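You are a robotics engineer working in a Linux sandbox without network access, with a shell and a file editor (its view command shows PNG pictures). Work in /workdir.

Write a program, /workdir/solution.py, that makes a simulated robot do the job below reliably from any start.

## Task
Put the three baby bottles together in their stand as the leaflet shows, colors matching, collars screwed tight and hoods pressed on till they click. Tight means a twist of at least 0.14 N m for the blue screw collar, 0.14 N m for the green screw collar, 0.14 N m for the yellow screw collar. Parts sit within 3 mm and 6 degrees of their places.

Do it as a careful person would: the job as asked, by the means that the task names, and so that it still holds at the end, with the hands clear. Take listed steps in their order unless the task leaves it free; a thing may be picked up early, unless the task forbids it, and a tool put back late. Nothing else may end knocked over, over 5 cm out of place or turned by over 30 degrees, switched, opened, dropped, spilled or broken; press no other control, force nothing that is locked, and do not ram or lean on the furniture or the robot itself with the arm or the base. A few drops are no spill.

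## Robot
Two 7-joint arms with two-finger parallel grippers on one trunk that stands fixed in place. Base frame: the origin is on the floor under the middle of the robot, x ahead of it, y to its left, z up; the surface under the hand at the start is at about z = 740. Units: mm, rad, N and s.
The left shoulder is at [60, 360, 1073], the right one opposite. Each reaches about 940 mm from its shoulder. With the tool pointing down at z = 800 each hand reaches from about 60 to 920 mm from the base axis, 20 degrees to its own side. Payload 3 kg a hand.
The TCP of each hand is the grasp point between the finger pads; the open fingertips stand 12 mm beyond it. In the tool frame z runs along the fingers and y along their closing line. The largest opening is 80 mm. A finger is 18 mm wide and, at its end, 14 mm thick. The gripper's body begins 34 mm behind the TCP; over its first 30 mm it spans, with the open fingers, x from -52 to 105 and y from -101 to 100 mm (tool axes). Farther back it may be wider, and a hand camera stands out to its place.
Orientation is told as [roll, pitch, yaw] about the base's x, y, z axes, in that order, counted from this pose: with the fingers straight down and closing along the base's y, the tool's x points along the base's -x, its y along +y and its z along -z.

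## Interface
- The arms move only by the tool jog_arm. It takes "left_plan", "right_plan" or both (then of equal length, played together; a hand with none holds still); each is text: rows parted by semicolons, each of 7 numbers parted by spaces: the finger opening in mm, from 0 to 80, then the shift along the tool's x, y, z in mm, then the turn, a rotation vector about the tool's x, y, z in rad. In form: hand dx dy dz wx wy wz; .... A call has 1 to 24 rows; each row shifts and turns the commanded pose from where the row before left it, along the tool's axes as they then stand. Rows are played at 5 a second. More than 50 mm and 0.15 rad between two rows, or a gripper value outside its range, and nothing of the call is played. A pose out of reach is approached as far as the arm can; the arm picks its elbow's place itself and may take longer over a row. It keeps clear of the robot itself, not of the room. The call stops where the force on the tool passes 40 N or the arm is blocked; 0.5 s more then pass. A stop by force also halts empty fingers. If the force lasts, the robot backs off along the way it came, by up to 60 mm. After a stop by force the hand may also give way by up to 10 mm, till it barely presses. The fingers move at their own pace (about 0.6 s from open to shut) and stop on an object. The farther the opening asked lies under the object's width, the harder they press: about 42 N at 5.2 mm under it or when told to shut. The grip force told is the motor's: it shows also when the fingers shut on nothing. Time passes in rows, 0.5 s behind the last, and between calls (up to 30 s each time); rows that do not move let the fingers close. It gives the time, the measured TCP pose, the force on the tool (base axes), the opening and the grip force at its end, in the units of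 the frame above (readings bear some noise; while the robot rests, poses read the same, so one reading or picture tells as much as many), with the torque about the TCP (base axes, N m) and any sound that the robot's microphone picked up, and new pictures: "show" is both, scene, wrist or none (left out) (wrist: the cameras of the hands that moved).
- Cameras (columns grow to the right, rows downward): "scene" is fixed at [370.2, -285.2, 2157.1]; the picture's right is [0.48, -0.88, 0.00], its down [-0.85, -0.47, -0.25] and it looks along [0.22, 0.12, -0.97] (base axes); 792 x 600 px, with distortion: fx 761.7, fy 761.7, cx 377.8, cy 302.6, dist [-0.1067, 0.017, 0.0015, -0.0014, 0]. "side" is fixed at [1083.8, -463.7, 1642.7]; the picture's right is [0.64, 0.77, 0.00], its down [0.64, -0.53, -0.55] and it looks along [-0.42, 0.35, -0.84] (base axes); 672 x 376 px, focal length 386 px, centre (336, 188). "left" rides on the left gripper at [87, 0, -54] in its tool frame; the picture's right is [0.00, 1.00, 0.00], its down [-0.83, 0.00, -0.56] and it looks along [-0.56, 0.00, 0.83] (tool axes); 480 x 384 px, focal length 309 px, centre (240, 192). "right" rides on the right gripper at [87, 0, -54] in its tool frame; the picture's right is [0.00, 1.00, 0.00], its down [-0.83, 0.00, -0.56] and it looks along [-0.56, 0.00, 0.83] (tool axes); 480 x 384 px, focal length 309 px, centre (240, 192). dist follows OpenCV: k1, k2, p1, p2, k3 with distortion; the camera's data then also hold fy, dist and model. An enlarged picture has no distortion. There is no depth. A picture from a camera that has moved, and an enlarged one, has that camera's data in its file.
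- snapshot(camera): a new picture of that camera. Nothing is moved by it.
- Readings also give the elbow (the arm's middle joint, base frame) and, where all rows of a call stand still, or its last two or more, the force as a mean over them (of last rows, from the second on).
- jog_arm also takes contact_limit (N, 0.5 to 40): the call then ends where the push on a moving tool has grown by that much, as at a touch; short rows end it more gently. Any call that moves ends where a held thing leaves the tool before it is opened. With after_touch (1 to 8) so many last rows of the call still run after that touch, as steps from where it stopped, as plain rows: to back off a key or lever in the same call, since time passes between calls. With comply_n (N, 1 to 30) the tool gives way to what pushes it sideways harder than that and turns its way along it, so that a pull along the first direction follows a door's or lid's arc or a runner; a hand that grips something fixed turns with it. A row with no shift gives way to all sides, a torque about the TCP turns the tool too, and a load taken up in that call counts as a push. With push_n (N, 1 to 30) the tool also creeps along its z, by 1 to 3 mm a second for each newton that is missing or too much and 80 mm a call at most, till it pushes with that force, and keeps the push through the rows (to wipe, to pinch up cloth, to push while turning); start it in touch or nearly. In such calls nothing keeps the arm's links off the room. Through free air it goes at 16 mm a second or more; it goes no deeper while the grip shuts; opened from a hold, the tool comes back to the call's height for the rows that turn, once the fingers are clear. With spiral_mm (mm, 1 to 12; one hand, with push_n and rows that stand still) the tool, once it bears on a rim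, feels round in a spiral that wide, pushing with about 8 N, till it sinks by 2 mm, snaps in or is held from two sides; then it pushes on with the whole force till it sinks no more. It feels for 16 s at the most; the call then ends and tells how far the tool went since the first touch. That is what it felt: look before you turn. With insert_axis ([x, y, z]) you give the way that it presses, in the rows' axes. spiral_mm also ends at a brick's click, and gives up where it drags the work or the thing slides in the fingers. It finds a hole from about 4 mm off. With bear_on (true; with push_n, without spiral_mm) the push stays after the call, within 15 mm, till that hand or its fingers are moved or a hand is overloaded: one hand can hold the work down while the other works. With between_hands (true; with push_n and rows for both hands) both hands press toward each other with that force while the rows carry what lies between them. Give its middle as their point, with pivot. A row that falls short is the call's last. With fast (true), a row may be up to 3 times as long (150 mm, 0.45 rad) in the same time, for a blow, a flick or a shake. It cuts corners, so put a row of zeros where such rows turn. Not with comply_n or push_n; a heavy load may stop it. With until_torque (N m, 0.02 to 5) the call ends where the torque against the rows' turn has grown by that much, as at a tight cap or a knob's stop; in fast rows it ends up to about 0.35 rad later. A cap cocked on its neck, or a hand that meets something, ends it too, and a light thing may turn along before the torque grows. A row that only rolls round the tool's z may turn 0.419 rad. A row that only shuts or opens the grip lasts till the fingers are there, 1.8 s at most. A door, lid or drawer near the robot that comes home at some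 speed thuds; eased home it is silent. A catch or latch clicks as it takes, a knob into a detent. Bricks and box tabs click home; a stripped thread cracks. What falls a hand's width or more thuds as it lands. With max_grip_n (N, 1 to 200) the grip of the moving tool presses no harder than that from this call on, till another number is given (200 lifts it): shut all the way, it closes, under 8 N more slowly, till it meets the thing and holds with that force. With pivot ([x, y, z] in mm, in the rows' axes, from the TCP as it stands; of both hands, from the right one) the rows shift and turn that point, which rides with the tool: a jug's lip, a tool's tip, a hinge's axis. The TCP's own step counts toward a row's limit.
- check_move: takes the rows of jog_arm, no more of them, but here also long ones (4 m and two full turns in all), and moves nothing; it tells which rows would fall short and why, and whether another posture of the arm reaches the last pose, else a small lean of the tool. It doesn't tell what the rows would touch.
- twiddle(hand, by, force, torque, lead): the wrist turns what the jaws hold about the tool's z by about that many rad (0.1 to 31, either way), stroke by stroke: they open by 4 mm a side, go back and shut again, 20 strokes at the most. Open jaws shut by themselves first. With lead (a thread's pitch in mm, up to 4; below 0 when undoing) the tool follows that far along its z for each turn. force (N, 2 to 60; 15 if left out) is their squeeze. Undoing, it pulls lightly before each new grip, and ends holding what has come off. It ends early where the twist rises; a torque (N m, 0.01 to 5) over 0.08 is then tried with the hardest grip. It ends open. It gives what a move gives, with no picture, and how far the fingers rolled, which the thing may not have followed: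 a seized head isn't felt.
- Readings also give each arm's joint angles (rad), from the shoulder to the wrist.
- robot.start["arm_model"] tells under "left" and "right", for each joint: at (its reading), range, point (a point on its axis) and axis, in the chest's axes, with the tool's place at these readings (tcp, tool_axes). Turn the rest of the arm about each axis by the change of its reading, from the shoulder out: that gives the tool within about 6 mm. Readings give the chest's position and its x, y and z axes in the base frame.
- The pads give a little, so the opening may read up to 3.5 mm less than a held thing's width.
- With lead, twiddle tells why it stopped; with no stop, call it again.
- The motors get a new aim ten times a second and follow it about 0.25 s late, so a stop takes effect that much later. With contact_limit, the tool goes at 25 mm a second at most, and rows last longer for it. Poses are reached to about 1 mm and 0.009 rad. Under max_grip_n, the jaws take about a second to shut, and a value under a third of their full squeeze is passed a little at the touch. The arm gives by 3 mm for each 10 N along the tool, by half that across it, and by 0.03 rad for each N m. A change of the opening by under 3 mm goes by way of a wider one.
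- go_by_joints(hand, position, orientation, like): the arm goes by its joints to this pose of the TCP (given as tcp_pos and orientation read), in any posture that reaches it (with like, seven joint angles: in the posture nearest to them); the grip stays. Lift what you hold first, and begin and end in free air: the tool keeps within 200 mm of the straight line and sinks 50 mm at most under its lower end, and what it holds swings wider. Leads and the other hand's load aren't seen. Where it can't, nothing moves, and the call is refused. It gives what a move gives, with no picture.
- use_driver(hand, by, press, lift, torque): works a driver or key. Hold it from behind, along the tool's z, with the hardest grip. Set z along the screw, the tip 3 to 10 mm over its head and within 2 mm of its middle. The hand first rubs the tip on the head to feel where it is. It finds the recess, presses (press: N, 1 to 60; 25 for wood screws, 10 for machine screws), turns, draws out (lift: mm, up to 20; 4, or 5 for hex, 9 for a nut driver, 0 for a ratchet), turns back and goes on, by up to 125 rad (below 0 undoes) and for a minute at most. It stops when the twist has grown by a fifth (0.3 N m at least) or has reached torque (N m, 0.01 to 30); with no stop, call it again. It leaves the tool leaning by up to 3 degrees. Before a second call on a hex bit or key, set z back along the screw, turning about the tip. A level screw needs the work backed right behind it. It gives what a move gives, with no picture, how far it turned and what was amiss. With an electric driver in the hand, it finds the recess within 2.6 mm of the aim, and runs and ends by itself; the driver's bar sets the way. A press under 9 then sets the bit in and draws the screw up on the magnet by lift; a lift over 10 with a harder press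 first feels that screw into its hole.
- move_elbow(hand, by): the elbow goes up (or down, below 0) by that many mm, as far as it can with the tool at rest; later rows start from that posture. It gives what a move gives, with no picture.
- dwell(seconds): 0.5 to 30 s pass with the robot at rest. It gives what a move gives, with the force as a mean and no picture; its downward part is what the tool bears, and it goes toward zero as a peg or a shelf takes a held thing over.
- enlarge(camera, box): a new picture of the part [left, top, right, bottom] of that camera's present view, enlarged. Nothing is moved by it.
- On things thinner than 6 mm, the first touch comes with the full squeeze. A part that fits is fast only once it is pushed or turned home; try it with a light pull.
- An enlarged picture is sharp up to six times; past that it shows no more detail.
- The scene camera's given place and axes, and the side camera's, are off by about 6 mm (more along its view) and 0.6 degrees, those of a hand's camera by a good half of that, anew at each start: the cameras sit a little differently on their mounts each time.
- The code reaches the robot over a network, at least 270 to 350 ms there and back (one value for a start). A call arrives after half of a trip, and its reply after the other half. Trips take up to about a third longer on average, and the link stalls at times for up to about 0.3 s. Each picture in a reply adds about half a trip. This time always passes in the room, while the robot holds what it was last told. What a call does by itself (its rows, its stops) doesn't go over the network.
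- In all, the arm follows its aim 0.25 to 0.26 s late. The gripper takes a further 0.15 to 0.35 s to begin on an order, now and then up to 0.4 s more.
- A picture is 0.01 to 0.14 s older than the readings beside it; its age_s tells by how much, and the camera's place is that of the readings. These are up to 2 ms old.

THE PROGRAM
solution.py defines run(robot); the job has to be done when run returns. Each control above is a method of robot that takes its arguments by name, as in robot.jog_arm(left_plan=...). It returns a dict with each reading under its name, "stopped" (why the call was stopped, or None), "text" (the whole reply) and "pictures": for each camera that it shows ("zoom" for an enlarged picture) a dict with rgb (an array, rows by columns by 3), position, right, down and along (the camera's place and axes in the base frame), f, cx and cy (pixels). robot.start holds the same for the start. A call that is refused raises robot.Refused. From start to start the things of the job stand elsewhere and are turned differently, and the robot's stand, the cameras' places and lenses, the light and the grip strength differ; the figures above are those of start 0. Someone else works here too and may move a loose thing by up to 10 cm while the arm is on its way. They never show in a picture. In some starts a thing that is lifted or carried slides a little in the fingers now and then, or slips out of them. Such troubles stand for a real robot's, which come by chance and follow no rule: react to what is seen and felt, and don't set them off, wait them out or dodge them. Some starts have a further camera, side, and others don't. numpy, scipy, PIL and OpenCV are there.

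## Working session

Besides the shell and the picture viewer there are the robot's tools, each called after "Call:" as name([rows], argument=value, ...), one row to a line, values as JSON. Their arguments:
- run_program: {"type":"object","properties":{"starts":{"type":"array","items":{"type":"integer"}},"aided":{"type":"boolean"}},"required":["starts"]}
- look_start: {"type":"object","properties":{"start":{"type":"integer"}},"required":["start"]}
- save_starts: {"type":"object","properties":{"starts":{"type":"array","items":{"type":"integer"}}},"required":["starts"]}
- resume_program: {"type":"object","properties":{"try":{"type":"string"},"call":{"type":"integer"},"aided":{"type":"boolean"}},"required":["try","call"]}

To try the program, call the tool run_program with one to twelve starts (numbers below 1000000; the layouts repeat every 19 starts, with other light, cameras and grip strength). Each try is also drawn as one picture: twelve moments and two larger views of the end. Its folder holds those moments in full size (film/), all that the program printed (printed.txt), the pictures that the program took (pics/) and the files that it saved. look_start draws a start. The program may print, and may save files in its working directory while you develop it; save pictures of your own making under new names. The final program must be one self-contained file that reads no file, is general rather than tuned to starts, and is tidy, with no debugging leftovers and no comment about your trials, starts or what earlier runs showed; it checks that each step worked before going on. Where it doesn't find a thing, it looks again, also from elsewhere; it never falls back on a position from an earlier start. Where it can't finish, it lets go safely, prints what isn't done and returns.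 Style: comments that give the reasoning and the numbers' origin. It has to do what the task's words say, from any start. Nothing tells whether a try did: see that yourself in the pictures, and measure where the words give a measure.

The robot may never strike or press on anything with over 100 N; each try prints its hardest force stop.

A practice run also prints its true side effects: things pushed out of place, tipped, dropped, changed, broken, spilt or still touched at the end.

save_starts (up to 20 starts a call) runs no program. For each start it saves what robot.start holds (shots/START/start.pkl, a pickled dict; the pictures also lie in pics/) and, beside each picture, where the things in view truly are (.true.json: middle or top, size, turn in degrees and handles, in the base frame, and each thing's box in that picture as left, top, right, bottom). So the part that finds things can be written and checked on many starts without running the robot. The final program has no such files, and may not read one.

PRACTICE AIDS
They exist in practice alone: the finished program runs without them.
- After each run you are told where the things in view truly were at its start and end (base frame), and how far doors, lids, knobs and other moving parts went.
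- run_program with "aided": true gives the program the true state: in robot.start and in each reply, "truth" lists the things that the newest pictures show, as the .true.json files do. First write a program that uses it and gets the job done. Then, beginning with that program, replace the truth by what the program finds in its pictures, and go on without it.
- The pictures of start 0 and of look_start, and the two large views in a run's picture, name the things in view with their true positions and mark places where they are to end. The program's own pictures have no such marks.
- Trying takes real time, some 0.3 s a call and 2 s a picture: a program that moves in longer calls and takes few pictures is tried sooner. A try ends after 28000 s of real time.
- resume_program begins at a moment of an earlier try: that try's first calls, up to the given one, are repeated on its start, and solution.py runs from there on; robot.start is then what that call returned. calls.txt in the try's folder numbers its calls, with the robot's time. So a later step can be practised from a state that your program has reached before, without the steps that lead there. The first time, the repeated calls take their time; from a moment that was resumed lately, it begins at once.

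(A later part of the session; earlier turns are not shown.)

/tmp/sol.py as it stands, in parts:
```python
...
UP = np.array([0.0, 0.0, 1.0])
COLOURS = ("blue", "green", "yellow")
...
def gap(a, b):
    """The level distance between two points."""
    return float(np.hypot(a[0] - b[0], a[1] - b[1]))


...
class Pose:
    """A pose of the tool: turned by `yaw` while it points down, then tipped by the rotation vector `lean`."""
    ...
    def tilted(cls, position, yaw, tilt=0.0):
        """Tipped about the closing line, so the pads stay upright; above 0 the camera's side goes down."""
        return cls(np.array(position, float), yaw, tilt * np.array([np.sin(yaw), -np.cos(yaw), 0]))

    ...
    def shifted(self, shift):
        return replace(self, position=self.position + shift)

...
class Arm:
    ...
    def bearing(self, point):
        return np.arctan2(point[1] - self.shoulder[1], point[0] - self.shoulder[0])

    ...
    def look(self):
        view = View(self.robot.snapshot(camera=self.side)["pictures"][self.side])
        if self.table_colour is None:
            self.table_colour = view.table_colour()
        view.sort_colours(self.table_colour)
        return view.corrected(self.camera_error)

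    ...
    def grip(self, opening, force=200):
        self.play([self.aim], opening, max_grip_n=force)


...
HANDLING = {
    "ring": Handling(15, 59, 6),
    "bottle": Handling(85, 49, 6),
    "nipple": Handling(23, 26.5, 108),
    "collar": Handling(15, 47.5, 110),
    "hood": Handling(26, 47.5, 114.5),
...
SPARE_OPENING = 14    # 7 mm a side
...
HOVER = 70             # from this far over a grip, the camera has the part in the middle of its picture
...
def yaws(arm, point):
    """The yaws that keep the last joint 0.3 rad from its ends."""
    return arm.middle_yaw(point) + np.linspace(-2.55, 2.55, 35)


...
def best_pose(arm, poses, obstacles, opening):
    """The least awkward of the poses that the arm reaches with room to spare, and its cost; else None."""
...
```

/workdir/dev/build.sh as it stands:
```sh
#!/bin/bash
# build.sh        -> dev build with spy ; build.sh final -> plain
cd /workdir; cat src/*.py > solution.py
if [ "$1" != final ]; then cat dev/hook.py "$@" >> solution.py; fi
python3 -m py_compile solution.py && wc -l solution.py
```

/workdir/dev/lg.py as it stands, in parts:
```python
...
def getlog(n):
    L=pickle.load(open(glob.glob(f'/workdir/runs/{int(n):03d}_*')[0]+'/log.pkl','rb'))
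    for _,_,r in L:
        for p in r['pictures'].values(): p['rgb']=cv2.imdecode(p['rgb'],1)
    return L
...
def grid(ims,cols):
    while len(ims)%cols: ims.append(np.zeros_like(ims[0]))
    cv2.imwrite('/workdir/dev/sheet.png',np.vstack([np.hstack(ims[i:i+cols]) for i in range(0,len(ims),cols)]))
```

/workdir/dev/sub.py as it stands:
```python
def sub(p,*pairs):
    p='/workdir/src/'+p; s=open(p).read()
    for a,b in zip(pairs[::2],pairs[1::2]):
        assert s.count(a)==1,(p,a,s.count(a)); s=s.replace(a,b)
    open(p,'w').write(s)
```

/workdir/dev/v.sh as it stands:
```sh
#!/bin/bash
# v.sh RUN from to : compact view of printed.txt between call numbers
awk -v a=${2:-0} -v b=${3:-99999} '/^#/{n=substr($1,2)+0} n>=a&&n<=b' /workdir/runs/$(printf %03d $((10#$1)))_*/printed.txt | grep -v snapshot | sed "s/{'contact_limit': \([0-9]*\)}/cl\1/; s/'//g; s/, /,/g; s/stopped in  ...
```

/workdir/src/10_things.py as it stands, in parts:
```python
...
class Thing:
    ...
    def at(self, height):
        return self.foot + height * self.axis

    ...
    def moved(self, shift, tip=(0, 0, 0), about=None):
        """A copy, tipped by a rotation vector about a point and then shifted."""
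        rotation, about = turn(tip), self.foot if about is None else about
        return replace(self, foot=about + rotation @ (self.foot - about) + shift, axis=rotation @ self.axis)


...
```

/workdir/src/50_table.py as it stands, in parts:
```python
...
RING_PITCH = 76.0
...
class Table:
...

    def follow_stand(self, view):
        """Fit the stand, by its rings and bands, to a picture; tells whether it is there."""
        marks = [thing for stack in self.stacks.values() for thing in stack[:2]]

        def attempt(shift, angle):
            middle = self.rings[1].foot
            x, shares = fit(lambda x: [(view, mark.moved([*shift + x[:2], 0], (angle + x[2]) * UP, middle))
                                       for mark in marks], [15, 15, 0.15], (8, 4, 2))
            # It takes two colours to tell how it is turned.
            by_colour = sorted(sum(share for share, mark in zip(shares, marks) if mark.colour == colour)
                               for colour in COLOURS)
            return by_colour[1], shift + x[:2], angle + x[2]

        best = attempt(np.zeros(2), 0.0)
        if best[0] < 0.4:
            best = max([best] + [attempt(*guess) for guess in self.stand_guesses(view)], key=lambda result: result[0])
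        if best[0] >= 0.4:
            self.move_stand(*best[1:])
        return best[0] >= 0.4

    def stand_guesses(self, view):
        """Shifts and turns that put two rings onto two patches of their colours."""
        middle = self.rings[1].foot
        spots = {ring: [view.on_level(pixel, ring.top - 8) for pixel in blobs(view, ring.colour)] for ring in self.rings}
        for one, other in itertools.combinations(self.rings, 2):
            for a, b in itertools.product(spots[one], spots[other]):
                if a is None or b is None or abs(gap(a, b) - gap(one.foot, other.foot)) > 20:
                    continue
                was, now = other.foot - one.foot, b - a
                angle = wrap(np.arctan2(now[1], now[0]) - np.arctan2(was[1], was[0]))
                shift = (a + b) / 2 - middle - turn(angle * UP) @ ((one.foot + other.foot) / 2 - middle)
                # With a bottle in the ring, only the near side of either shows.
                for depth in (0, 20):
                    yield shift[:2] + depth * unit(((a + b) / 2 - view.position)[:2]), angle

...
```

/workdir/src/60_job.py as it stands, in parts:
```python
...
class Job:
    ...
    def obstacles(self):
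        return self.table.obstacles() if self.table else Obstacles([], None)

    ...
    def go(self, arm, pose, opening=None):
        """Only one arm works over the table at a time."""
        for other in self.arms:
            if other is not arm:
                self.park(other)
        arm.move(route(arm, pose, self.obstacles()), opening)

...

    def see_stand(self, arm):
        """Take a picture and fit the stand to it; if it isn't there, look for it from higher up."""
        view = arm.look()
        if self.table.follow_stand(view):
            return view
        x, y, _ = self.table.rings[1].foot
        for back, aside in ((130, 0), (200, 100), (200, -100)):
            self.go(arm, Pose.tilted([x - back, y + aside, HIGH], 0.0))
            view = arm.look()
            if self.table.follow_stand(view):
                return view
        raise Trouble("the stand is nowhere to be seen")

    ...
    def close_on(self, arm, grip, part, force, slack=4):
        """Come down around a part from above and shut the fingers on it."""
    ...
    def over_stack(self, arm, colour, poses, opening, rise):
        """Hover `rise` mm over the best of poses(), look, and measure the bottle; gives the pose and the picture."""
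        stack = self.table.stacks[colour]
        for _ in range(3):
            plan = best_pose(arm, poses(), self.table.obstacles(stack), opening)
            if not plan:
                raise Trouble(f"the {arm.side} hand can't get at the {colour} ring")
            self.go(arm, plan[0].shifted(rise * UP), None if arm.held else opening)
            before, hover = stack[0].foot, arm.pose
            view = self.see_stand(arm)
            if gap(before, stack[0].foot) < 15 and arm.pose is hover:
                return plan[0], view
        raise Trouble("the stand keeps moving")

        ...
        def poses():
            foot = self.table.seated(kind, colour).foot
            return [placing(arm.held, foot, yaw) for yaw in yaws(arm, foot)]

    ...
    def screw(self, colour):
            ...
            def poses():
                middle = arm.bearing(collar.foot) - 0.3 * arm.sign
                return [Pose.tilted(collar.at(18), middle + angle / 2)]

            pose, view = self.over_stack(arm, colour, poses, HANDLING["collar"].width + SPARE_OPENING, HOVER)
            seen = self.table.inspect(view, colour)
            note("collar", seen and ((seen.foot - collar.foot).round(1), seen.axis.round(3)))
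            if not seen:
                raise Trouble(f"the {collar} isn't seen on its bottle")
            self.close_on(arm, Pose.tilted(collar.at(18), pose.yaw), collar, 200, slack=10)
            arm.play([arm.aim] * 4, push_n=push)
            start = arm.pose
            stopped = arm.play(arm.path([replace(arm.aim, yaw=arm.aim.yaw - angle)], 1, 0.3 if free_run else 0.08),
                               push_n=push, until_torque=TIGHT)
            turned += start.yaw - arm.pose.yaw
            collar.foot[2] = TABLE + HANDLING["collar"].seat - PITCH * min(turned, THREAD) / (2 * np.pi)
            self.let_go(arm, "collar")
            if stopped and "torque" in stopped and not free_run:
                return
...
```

```bash
cd /workdir; dev/v.sh 16 62 125 200
```

```text
#62 t=129.2 feel/descend l n=3 cl4 p=[704.6,94.6,854.7] o=[-0.005,-0.001,-0.43] F=[-0.5,0.8,0.0] Tz=0.01 w=48.8 | blue bottle [702,95,824] t0
#63 t=132.1 feel/descend l n=10 cl4 p=[703.1,92.8,832.0] o=[-0.003,-0.001,-0.43] F=[0.6,0.5,-1.6] Tz=0.02 w=48.9 | blue bottle [701,93,802] t1
#64 t=133.5 feel/lower l n=8 cl3 p=[703.3,93.1,830.6] o=[-0.005,-0.001,-0.43] F=[-0.2,0.9,-0.4] Tz=-0.02 w=48.9 STOP r3 force | blue bottle [702,94,800] t1
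 short 0.6 [-0.2 0.9 -0.4]
#65 t=134.9 grip/let_go l n=1 {max_grip_n: 200} p=[703.3,93.2,830.5] o=[-0.005,-0.001,-0.43] F=[-0.1,0.1,0.4] Tz=0.01 w=62.7
#66 t=136.9 move/let_go l n=6 p=[702.4,95.6,901.3] o=[-0.005,-0.001,-0.43] F=[-0.2,-0.3,-0.2] Tz=0.01 w=62.7
 inspect (array([0.,0.,0.]),array([0.,0.,1.]))
Done: the bottle of the blue bottle.
#68 t=142.6 move/park l n=17 p=[419.4,518.7,1028.2] o=[0.0,-0.003,-0.003] F=[-0.4,0.3,-0.1] Tz=0.01 w=62.7
#69 t=146.1 move/go r n=13 p=[763.9,-199.0,892.8] o=[0.0,0.005,0.864] F=[0.3,0.6,0.5] Tz=0.02 w=63.0
#71 t=149.8 feel/descend r n=6 cl4 p=[761.8,-193.8,860.1] o=[-0.002,0.005,0.862] F=[0.3,-0.1,-0.1] Tz=0.01 w=63.0
#72 t=151.3 feel/descend r n=3 cl4 p=[762.0,-195.2,853.2] o=[0.0,0.005,0.862] F=[-0.6,0.1,0.5] Tz=-0.02 w=63.0
#73 t=152.7 feel/descend r n=3 cl4 p=[764.2,-194.3,847.9] o=[-0.002,0.005,0.862] F=[0.0,1.1,-0.6] Tz=-0.01 w=63.0
#74 t=154.1 feel/descend r n=3 cl4 p=[762.5,-195.9,843.1] o=[-0.002,0.005,0.862] F=[-0.6,-0.3,-0.2] Tz=0.01 w=63.0
#75 t=156.7 feel/descend r n=9 cl4 p=[762.7,-195.4,824.4] o=[0.0,0.005,0.862] F=[0.2,-0.3,0.4] Tz=0.0 w=63.0
#76 t=159.5 grip/close_on r n=1 {max_grip_n: 25} p=[762.8,-195.4,824.5] o=[-0.002,0.005,0.862] F=[-0.4,0.5,0.1] Tz=0.0 w=48.4
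 held [-1. 0.6 84.5] [-0.3 0.5 0. ] 1.0
 grip [1.245,-0.021,-1.608,-0.001,-0.009] [1.]
#78 t=161.5 move/pick r n=3 p=[762.9,-195.8,844.8] o=[-0.002,0.005,0.864] F=[0.1,0.6,-0.4] Tz=-0.02 w=48.4 | green bottle [762,-196,814] t0
#79 t=164.8 move/go r n=12 p=[702.8,14.6,880.3] o=[-0.003,0.005,1.016] F=[0.0,0.4,-0.6] Tz=0.01 w=47.8 | green bottle [702,14,850] t0
 grip [0.064,-0.171,0.164,0.004,0.0] [0.99]
#81 t=167.0 feel/descend r n=3 cl4 p=[701.1,17.8,871.6] o=[-0.003,0.007,1.016] F=[0.6,0.6,-0.8] Tz=0.0 w=47.8 | green bottle [701,17,841] t0
#82 t=168.4 feel/descend r n=3 cl4 p=[701.0,17.6,865.5] o=[-0.003,0.006,1.016] F=[0.2,0.2,0.0] Tz=0.0 w=47.8 | green bottle [701,17,835] t0
#83 t=170.0 feel/descend r n=3 cl4 p=[702.6,16.9,860.7] o=[-0.003,0.006,1.016] F=[0.5,-0.1,-0.9] Tz=-0.04 w=47.8 | green bottle [702,16,830] t0
#84 t=171.5 feel/descend r n=3 cl4 p=[701.1,16.8,854.3] o=[-0.003,0.006,1.016] F=[-0.3,0.2,-0.6] Tz=0.0 w=47.8 | green bottle [701,16,824] t0
#85 t=174.1 feel/descend r n=9 cl4 p=[701.5,18.0,833.6] o=[-0.005,0.006,1.016] F=[0.1,-0.2,-1.6] Tz=0.01 w=47.8 | green bottle [701,18,803] t1
#86 t=175.8 feel/lower r n=8 cl3 p=[701.5,18.3,830.7] o=[-0.005,0.006,1.016] F=[0.2,0.6,0.5] Tz=0.01 w=47.8 STOP r4 force | green bottle [701,18,800] t1
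 short 0.2 [0.2 0.6 0.5]
#87 t=177.4 grip/let_go r n=1 {max_grip_n: 200} p=[700.8,17.6,830.7] o=[-0.005,0.006,1.016] F=[-0.7,-0.1,-0.6] Tz=-0.02 w=62.7
#88 t=179.5 move/let_go r n=6 p=[700.7,17.5,901.5] o=[-0.005,0.006,1.016] F=[0.3,0.2,-0.1] Tz=0.0 w=62.7
 inspect (array([0.,0.,0.]),array([0.,0.,1.]))
Done: the bottle of the green bottle.
#90 t=183.5 move/go r n=9 p=[786.0,-303.1,894.1] o=[0.003,0.004,0.113] F=[-0.5,-0.1,-0.2] Tz=0.0 w=62.7
#92 t=186.6 feel/descend r n=6 cl4 p=[785.6,-303.3,859.4] o=[0.003,0.004,0.115] F=[-0.7,0.3,-0.1] Tz=0.0 w=62.7
#93 t=188.1 feel/descend r n=3 cl4 p=[784.2,-302.6,853.3] o=[0.003,0.004,0.115] F=[-1.3,-0.8,0.5] Tz=0.02 w=62.7
#94 t=189.6 feel/descend r n=3 cl4 p=[785.6,-303.3,848.6] o=[0.003,0.004,0.115] F=[0.0,-0.2,-1.0] Tz=0.01 w=62.7
#95 t=191.2 feel/descend r n=3 cl4 p=[784.8,-302.5,843.4] o=[0.003,0.004,0.115] F=[-0.8,0.2,-1.4] Tz=0.0 w=62.7
#96 t=193.8 feel/descend r n=9 cl4 p=[784.4,-302.4,825.0] o=[0.003,0.004,0.115] F=[-0.5,1.2,0.5] Tz=0.02 w=62.7
#97 t=196.7 grip/close_on r n=1 {max_grip_n: 25} p=[784.5,-302.4,825.2] o=[0.003,0.004,0.115] F=[-1.1,0.3,0.0] Tz=0.01 w=48.9
 held [-1.4 -0.1 85.2] [0.5 0.5 0. ] 1.0
 grip [1.198,0.006,-1.645,0.001,-0.005] [1.]
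#99 t=198.8 move/pick r n=3 p=[784.7,-302.4,844.5] o=[0.003,0.004,0.115] F=[0.1,0.7,-0.5] Tz=-0.04 w=48.9 | yellow bottle [785,-302,813] t0
#100 t=202.2 move/go r n=13 p=[701.2,-58.8,882.6] o=[0.007,0.005,0.923] F=[0.3,0.1,-0.3] Tz=0.03 w=48.9 | yellow bottle [701,-59,852] t0
 grip [0.082,0.086,-0.557,-0.002,-0.008] [0.98]
#102 t=204.5 feel/descend r n=4 cl4 p=[702.4,-60.0,872.0] o=[0.007,0.005,0.93] F=[-0.4,0.1,-0.7] Tz=0.0 w=48.9 | yellow bottle [702,-60,841] t0
#103 t=205.9 feel/descend r n=3 cl4 p=[702.4,-58.9,866.8] o=[0.007,0.005,0.93] F=[0.6,2.1,-1.0] Tz=0.03 w=48.9 | yellow bottle [702,-59,836] t0
#104 t=208.5 feel/descend r n=13 cl4 p=[701.1,-59.3,847.4] o=[0.007,0.005,0.93] F=[-0.1,-0.3,-0.8] Tz=0.0 w=48.9 STOP r9 force | yellow bottle [701,-59,816] t1
 short 16.2 [-0.1 -0.3 -0.8]
Trouble: the yellow bottle stopped 16 mm short of its place.
#105 t=210.6 move/recover r n=6 p=[700.3,-59.7,911.2] o=[0.007,0.005,0.93] F=[0.0,-0.8,-0.3] Tz=0.0 w=48.9 | yellow bottle [700,-59,880] t1
#106 t=212.0 move/go r n=3 p=[700.6,-58.0,884.2] o=[-0.001,0.005,0.921] F=[-0.5,-1.2,0.0] Tz=0.0 w=48.9 | yellow bottle [701,-58,853] t1
 grip [0.365,0.117,-0.52,-0.002,-0.021] [1.]
#108 t=214.4 feel/descend r n=4 cl4 p=[701.9,-58.3,871.8] o=[-0.001,0.005,0.921] F=[-0.7,-0.6,0.2] Tz=0.02 w=48.9 | yellow bottle [702,-58,841] t1
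#109 t=215.8 feel/descend r n=3 cl4 p=[701.5,-58.9,867.2] o=[-0.001,0.005,0.921] F=[0.9,-0.1,0.0] Tz=0.01 w=48.9 | yellow bottle [702,-59,836] t1
#110 t=218.4 feel/descend r n=14 cl4 p=[701.9,-59.5,846.0] o=[-0.001,0.005,0.921] F=[-0.6,-0.1,-0.5] Tz=-0.01 w=48.9 STOP r9 force | yellow bottle [702,-59,815] t1
 short 14.8 [-0.6 -0.1 -0.5]
Trouble: the yellow bottle stopped 15 mm short of its place.
#111 t=220.5 move/recover r n=6 p=[700.8,-60.6,907.9] o=[-0.001,0.005,0.921] F=[-0.2,0.2,-0.1] Tz=0.01 w=48.7 | yellow bottle [701,-60,876] t1
#112 t=222.0 move/go r n=3 p=[701.5,-58.5,882.1] o=[0.007,0.003,0.93] F=[-0.3,-0.1,-0.5] Tz=0.02 w=48.7 | yellow bottle [702,-58,850] t1
 grip [0.433,0.111,0.328,-0.003,-0.021] [0.99]
#114 t=224.3 feel/descend r n=3 cl4 p=[701.6,-60.4,871.8] o=[0.007,0.003,0.93] F=[-0.1,-0.4,-0.2] Tz=0.0 w=48.7 | yellow bottle [702,-60,840] t1
#115 t=225.8 feel/descend r n=3 cl4 p=[700.7,-59.6,866.2] o=[0.007,0.003,0.93] F=[0.4,0.0,-0.5] Tz=-0.05 w=48.7 | yellow bottle [701,-59,834] t1
#116 t=227.2 feel/descend r n=3 cl4 p=[702.3,-59.3,861.9] o=[0.007,0.003,0.93] F=[0.7,0.1,-0.3] Tz=-0.01 w=48.7 | yellow bottle [702,-59,830] t1
#117 t=230.5 feel/descend r n=12 cl4 p=[701.6,-58.4,835.3] o=[0.007,0.003,0.93] F=[0.5,-0.5,-1.1] Tz=0.03 w=48.7 | yellow bottle [702,-58,803] t1
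#118 t=232.4 feel/lower r n=8 cl3 p=[702.9,-58.2,832.0] o=[0.007,0.003,0.93] F=[-0.6,0.0,0.7] Tz=0.0 w=48.7 STOP r5 force | yellow bottle [703,-58,800] t0
 short 0.8 [-0.6 0. 0.7]
#119 t=233.6 grip/let_go r n=1 {max_grip_n: 200} p=[702.9,-58.3,832.0] o=[0.007,0.003,0.93] F=[1.0,0.1,0.7] Tz=0.0 w=62.8
#120 t=235.6 move/let_go r n=6 p=[703.5,-57.9,901.7] o=[0.007,0.003,0.93] F=[-0.6,-0.2,0.0] Tz=-0.01 w=62.8
 inspect (array([0.,0.,0.]),array([0.,0.,1.]))
Done: the bottle of the yellow bottle.
#122 t=240.8 move/park r n=18 p=[418.6,-513.8,1030.1] o=[-0.002,-0.003,-0.004] F=[0.4,0.6,0.2] Tz=-0.06 w=62.8
#123 t=243.8 move/go l n=11 p=[695.1,256.5,833.1] o=[0.004,-0.003,-0.185] F=[-0.8,0.0,0.3] Tz=0.0 w=40.6
#125 t=247.1 feel/descend l n=6 cl4 p=[700.3,264.3,796.7] o=[0.004,-0.003,-0.185] F=[0.3,-0.6,0.4] Tz=0.0 w=40.6
```

View /workdir/runs/016_start13/film.png

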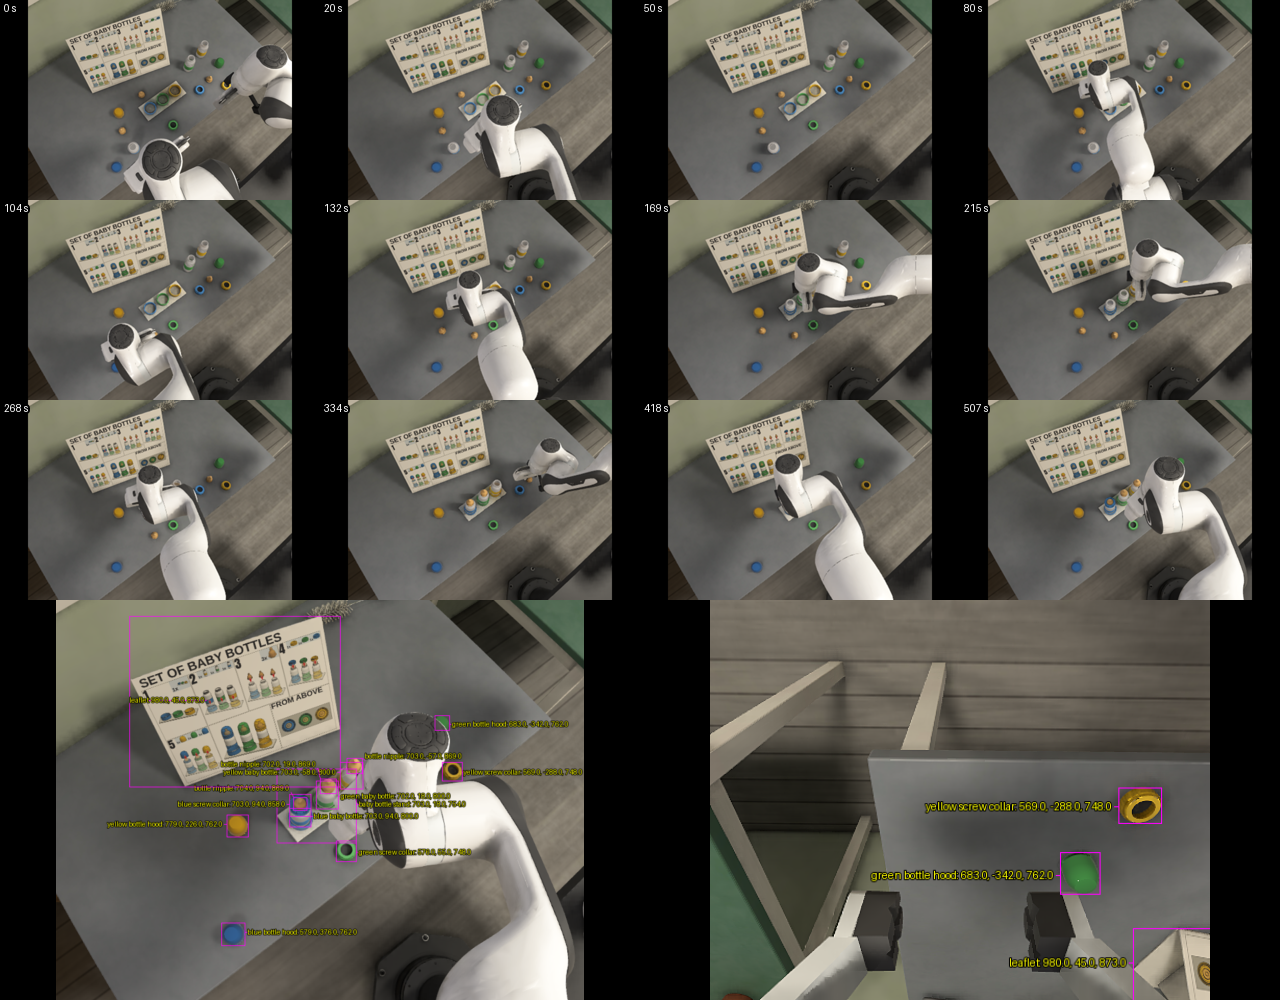

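```bash
cd /workdir; cat dev/b.py dev/load.py; cat > dev/pics.py <<'EOF'
# pics.py RUN call call ... : sheet of the pictures taken at these calls
from lg import *
L=getlog(sys.argv[1]); ims=[]
for n in sys.argv[2:]:
    n=int(n)
    for c,p in L[n][2]['pictures'].items():
        im=np.ascontiguousarray(p['rgb'][...,::-1]); im=cv2.resize(im,(480,384)); im=np.uint8(np.clip(im*1.25,0,255))
        cv2.putText(im,f'{n} {c}',(5,15),0,.5,(0,255,255),1); ims.append(im)
grid(ims,min(len(ims),3))
EOF
cd dev; python3 pics.py 16 218 216 101 190 ; grep -n snapshot ../runs/016*/printed.txt | cut -d: -f2 | cut -d' ' -f1 | tr '\n' ' '
```

```text
from lg import *
S=load(); L=getlog(15); ims=[]
of=S.Job.check_grip
def cg(s,arm,view): ims.append(overlay(S,view,arm.pose.carry(arm.held),size=480)); of(s,arm,view); ims.append(overlay(S,view,arm.pose.carry(arm.held),size=480))
S.Job.check_grip=cg
os_=S.settle
def st(v,t,r=(6,3,1.5)):
    o=os_(v,t,r)
    if sys._getframe(1).f_code.co_name=='pick': print(t,t.foot,o[0].foot,o[1]); ims.append(overlay(S,v,o[0],size=480))
    return o
S.settle=st
j=S.Job(Replay(L))
try: j.work()
except Exception as e: print(repr(e))
for a in j.arms: print(a.camera_error*[1,1,1,1000,1000,1000])
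print(np.load('dev/fix13.npy')*[1,1,1,1000,1000,1000], j.table.leaflet)
for t in j.table.loose+j.table.rings: print(t,t.foot)
grid(ims,3)
import glob,pickle,json,sys,time
def load(upto='99'):
    src=''.join(open(f).read() for f in sorted(glob.glob('/workdir/src/*.py')) if f.split('/')[-1][:2]<=upto)
    import types
    m=types.ModuleType('sol'); sys.modules['sol']=m; open('/tmp/sol.py','w').write(src); exec(compile(src,'/tmp/sol.py','exec'),m.__dict__); return m
#3 #4 #6 #9 #12 #15 #17 #19 #21 #24 #26 #28 #30 #37 #40 #48 #55 #58 #67 #70 #77 #80 #89 #91 #98 #101 #107 #113 #121 #124 #129 #132 #141 #143 #148 #151 #159 #169 #172 #179 #182 #191 #194 #202 #205 #212 #214 #216 #218 #220 #222 #224 #226 #228 #230 #232 #234 #236 #238 #240 #242 #244 #246 #248 #250 #252 #254 #256 #258 #260 
```

```bash
cd /workdir/dev; python3 pics.py 16 218 216 101 205 212 182
```

```text
(no output)
```

View /workdir/dev/sheet.png

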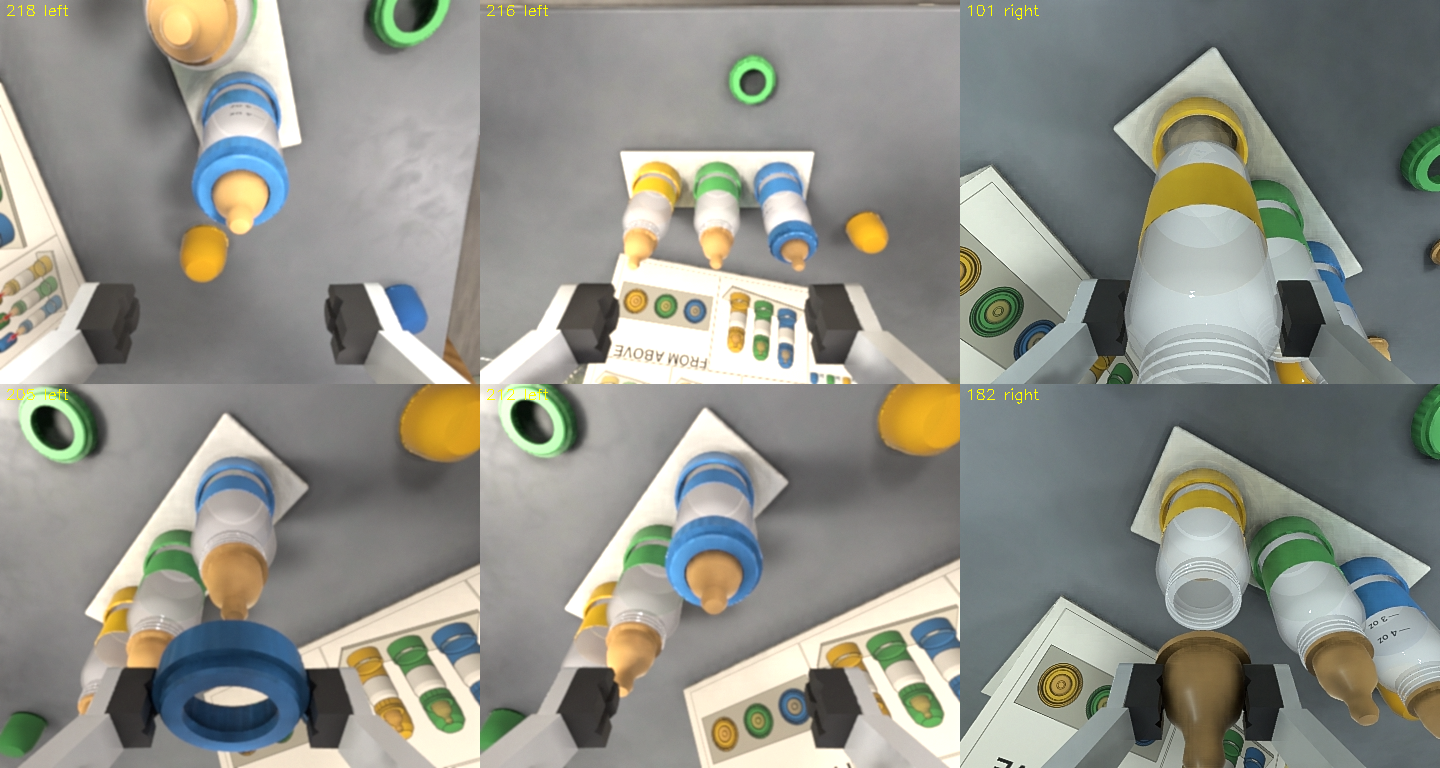

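```bash
cd /workdir/dev; cat > x2.py <<'EOF'
from sub import sub
sub('50_table.py',
'''    def follow_stand(self, view):
        """Fit the stand, by its rings and bands, to a picture; tells whether it is there."""''',
'''    def follow_stand(self, view, colour=None):
        """Fit the stand, by its rings and bands, to a picture; tells whether it is there.

        It takes two colours to tell how the stand is turned, but the one `colour` will do if it hasn't moved.
        """''',
'''            # It takes two colours to tell how it is turned.
            by_colour = sorted(sum(share for share, mark in zip(shares, marks) if mark.colour == colour)
                               for colour in COLOURS)
            return by_colour[1], shift + x[:2], angle + x[2]
''','''            by_colour = {name: sum(share for share, mark in zip(shares, marks) if mark.colour == name)
                         for name in COLOURS}
            unmoved = colour and np.hypot(*shift + x[:2]) + RING_PITCH * abs(angle + x[2]) < 8
            return by_colour[colour] if unmoved else sorted(by_colour.values())[1], shift + x[:2], angle + x[2]
''',
'''    def stand_guesses(self, view):''','''    def plain_view(self, colour, yaw):
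        """Whether a hand over this ring, at this yaw, sees it past the other bottles."""
        ring = self.stacks[colour][0]
        camera = ring.foot - RING_PITCH * np.array([np.cos(yaw), np.sin(yaw), 0])
        return all(gap(camera, stack[0].foot) > 36 for stack in self.stacks.values() if len(stack) > 1)

    def stand_guesses(self, view):''')
sub('60_job.py',
'''    def see_stand(self, arm):''','''    def see_stand(self, arm, colour=None):''',
'''        view = arm.look()
        if self.table.follow_stand(view):
            return view
        x, y''','''        view = arm.look()
        if self.table.follow_stand(view, colour):
            return view
        x, y''',
'''            plan = best_pose(arm, poses(), self.table.obstacles(stack), opening)
''','''            plan = best_pose(arm, [pose for pose in poses() if self.table.plain_view(colour, pose.yaw)],
                             self.table.obstacles(stack), opening)
''',
'''            view = self.see_stand(arm)
            if gap(before''','''            view = self.see_stand(arm, colour)
            if gap(before''',
'''        view = self.see_stand(arm)
        seen = self.table.inspect''','''        view = self.see_stand(arm, colour)
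        seen = self.table.inspect''',
'''                middle = arm.bearing(collar.foot) - 0.3 * arm.sign
                return [Pose.tilted(collar.at(18), middle + angle / 2)]

            pose, view = self.over_stack(arm, colour, poses, HANDLING["collar"].width + SPARE_OPENING, HOVER)
''','''                return [Pose.tilted(collar.at(18), yaw) for yaw in yaws(arm, collar.foot)]

            _, view = self.over_stack(arm, colour, poses, HANDLING["collar"].width + SPARE_OPENING, HOVER)
''',
'''            self.close_on(arm, Pose.tilted(collar.at(18), pose.yaw), collar, 200, slack=10)
''','''            grip = Pose.tilted(collar.at(18), arm.bearing(collar.foot) - 0.3 * arm.sign + angle / 2)
            self.go(arm, grip.shifted(45 * UP))
            self.close_on(arm, grip, collar, 200, slack=10)
''')
EOF
python3 x2.py && ./build.sh
```

```text
1490 solution.py
```

Call:
run_program(starts=[13], aided=true)

```text
start 13: the program ran to its end; ended at 954 s after 484 calls; force stops 0; side effects: none; picture: runs/017_start13/film.png
truly, at the start (base frame, mm): baby bottle stand middle [703.0, 18.0, 754.0], turned -90.0 degrees; blue baby bottle middle [597.0, 264.0, 794.0], turned -10.0 degrees; bottle nipple middle [699.0, 262.0, 761.0], turned -39.0 degrees; green baby bottle middle [763.0, -196.0, 794.0], turned 87.0 degrees; bottle nipple middle [647.0, -240.0, 761.0], turned -83.0 degrees; yellow baby bottle middle [785.0, -303.0, 794.0], turned 6.0 degrees; bottle nipple middle [788.0, 83.0, 761.0], turned -93.0 degrees; blue screw collar middle [633.0, -162.0, 748.0], turned 129.0 degrees; blue bottle hood middle [579.0, 376.0, 762.0], turned 118.0 degrees; green screw collar middle [576.0, 55.0, 748.0], turned 15.0 degrees; green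 bottle hood middle [683.0, -342.0, 762.0], turned -9.0 degrees; yellow screw collar middle [569.0, -288.0, 748.0], turned 99.0 degrees; yellow bottle hood middle [779.0, 226.0, 762.0], turned -123.0 degrees
truly, at the end (base frame, mm): baby bottle stand middle [705.0, 18.0, 754.0], turned -91.0 degrees; blue baby bottle middle [705.0, 95.0, 800.0], turned -30.0 degrees; bottle nipple middle [706.0, 95.0, 869.0], turned -60.0 degrees; green baby bottle middle [705.0, 19.0, 800.0], turned 87.0 degrees; bottle nipple middle [705.0, -57.0, 869.0], turned -40.0 degrees; yellow baby bottle middle [704.0, -57.0, 800.0], turned 45.0 degrees; bottle nipple middle [705.0, 19.0, 869.0], turned -139.0 degrees; blue screw collar middle [705.0, 95.0, 852.0], turned 153.0 degrees; blue bottle hood middle [705.0, 95.0, 877.0], turned 85.0 degrees; green screw collar middle [705.0, 19.0, 852.0], turned -11.0 degrees; green bottle hood middle [705.0, 19.0, 877.0], turned 30.0 degrees; yellow screw collar middle [704.0, -57.0, 852.0], turned 125.0 degrees; yellow bottle hood middle [779.0, 226.0, 762.0], turned -123.0 degrees; leaflet middle [980.0, 45.0, 873.0], turned -105.0 degrees
2 ]
#463 t=917.3 press/mount r n=6 {'push_n': 30} p=[708.9, 21.4, 881.0] o=[-0.01, -0.009, 0.717] F=[-2.8, -3.5, 28.8] Tz=0.03 w=47.2  
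      press 30 [708.3  20.8 849.5] [-3.02 -2.84 27.04]
#464 t=918.5 let_go/mount r n=2  p=[706.9, 20.5, 880.9] o=[-0.01, -0.01, 0.716] F=[1.1, -0.5, 11.3] Tz=-0.03 w=47.2  
   T: blue collar [705, 95, 852] t0
#465 t=920.8 grip/let_go r n=1 {'max_grip_n': 200} p=[706.9, 20.4, 880.9] o=[-0.01, -0.01, 0.716] F=[-0.3, -0.7, 0.1] Tz=-0.02 w=62.3  
   T: green bottle [708, 17, 801] t3 | nipple [710, 14, 870] t3 | green collar [709, 15, 853] t3 | green hood [710, 13, 878] t3
#466 t=922.8 move/let_go r n=6  p=[707.9, 20.2, 944.5] o=[-0.003, 0.0, 0.715] F=[0.5, -0.3, -0.6] Tz=0.01 w=62.3  
   T: green bottle [705, 19, 800] t0 | green collar [705, 19, 852] t0 | green hood [705, 19, 877] t0
#467 snapshot {'camera': 'right'}
      inspect (array([ 0. , -0.1,  0.5]), array([-0.007, -0.012,  1.   ]))
Done: the hood of the green bottle.
#468 t=928.0 move/park r n=18  p=[422.1, -519.6, 1030.7] o=[0.002, 0.001, 0.003] F=[0.1, -1.2, 0.7] Tz=0.04 w=62.3  
#469 t=931.5 move/go l n=13  p=[780.3, 226.0, 834.7] o=[0.0, 0.002, -0.218] F=[0.4, 0.2, 0.1] Tz=0.03 w=61.5  
#470 snapshot {'camera': 'left'}
#471 t=935.0 move/go l n=10  p=[669.7, 226.3, 998.9] o=[-0.002, -0.002, 0.0] F=[-0.2, -0.6, 0.5] Tz=0.01 w=61.5  
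#472 snapshot {'camera': 'left'}
Trouble: the yellow hood was not where it had been.
#473 t=937.8 move/go l n=7  p=[779.2, 229.3, 833.0] o=[0.0, 0.0, -0.218] F=[0.7, 0.2, -0.1] Tz=-0.05 w=61.5  
#474 snapshot {'camera': 'left'}
#475 t=941.2 move/go l n=10  p=[667.4, 226.9, 998.1] o=[-0.004, -0.001, -0.003] F=[0.1, -0.4, 0.1] Tz=0.01 w=61.5  
#476 snapshot {'camera': 'left'}
Trouble: the yellow hood was not where it had been.
#477 t=944.0 move/go l n=7  p=[778.6, 227.7, 834.8] o=[-0.002, 0.0, -0.219] F=[0.9, -0.4, -0.3] Tz=0.01 w=61.5  
#478 snapshot {'camera': 'left'}
#479 t=947.4 move/go l n=10  p=[667.4, 225.7, 1000.9] o=[0.0, 0.002, 0.0] F=[0.9, 0.2, 0.6] Tz=-0.04 w=61.5  
#480 snapshot {'camera': 'left'}
Trouble: the yellow hood was not where it had been.
#481 t=950.3 move/go l n=7  p=[779.7, 225.7, 835.4] o=[0.002, 0.002, -0.224] F=[0.0, 0.4, -0.5] Tz=-0.02 w=61.5  
#482 snapshot {'camera': 'left'}
#483 t=953.7 move/go l n=10  p=[670.9, 226.2, 999.1] o=[0.0, 0.002, 0.004] F=[-0.6, 0.0, -0.3] Tz=-0.02 w=61.5  
#484 snapshot {'camera': 'left'}
Trouble: the yellow hood was not where it had been.
Not finished: gave up.
calls 484 cpu 31
```

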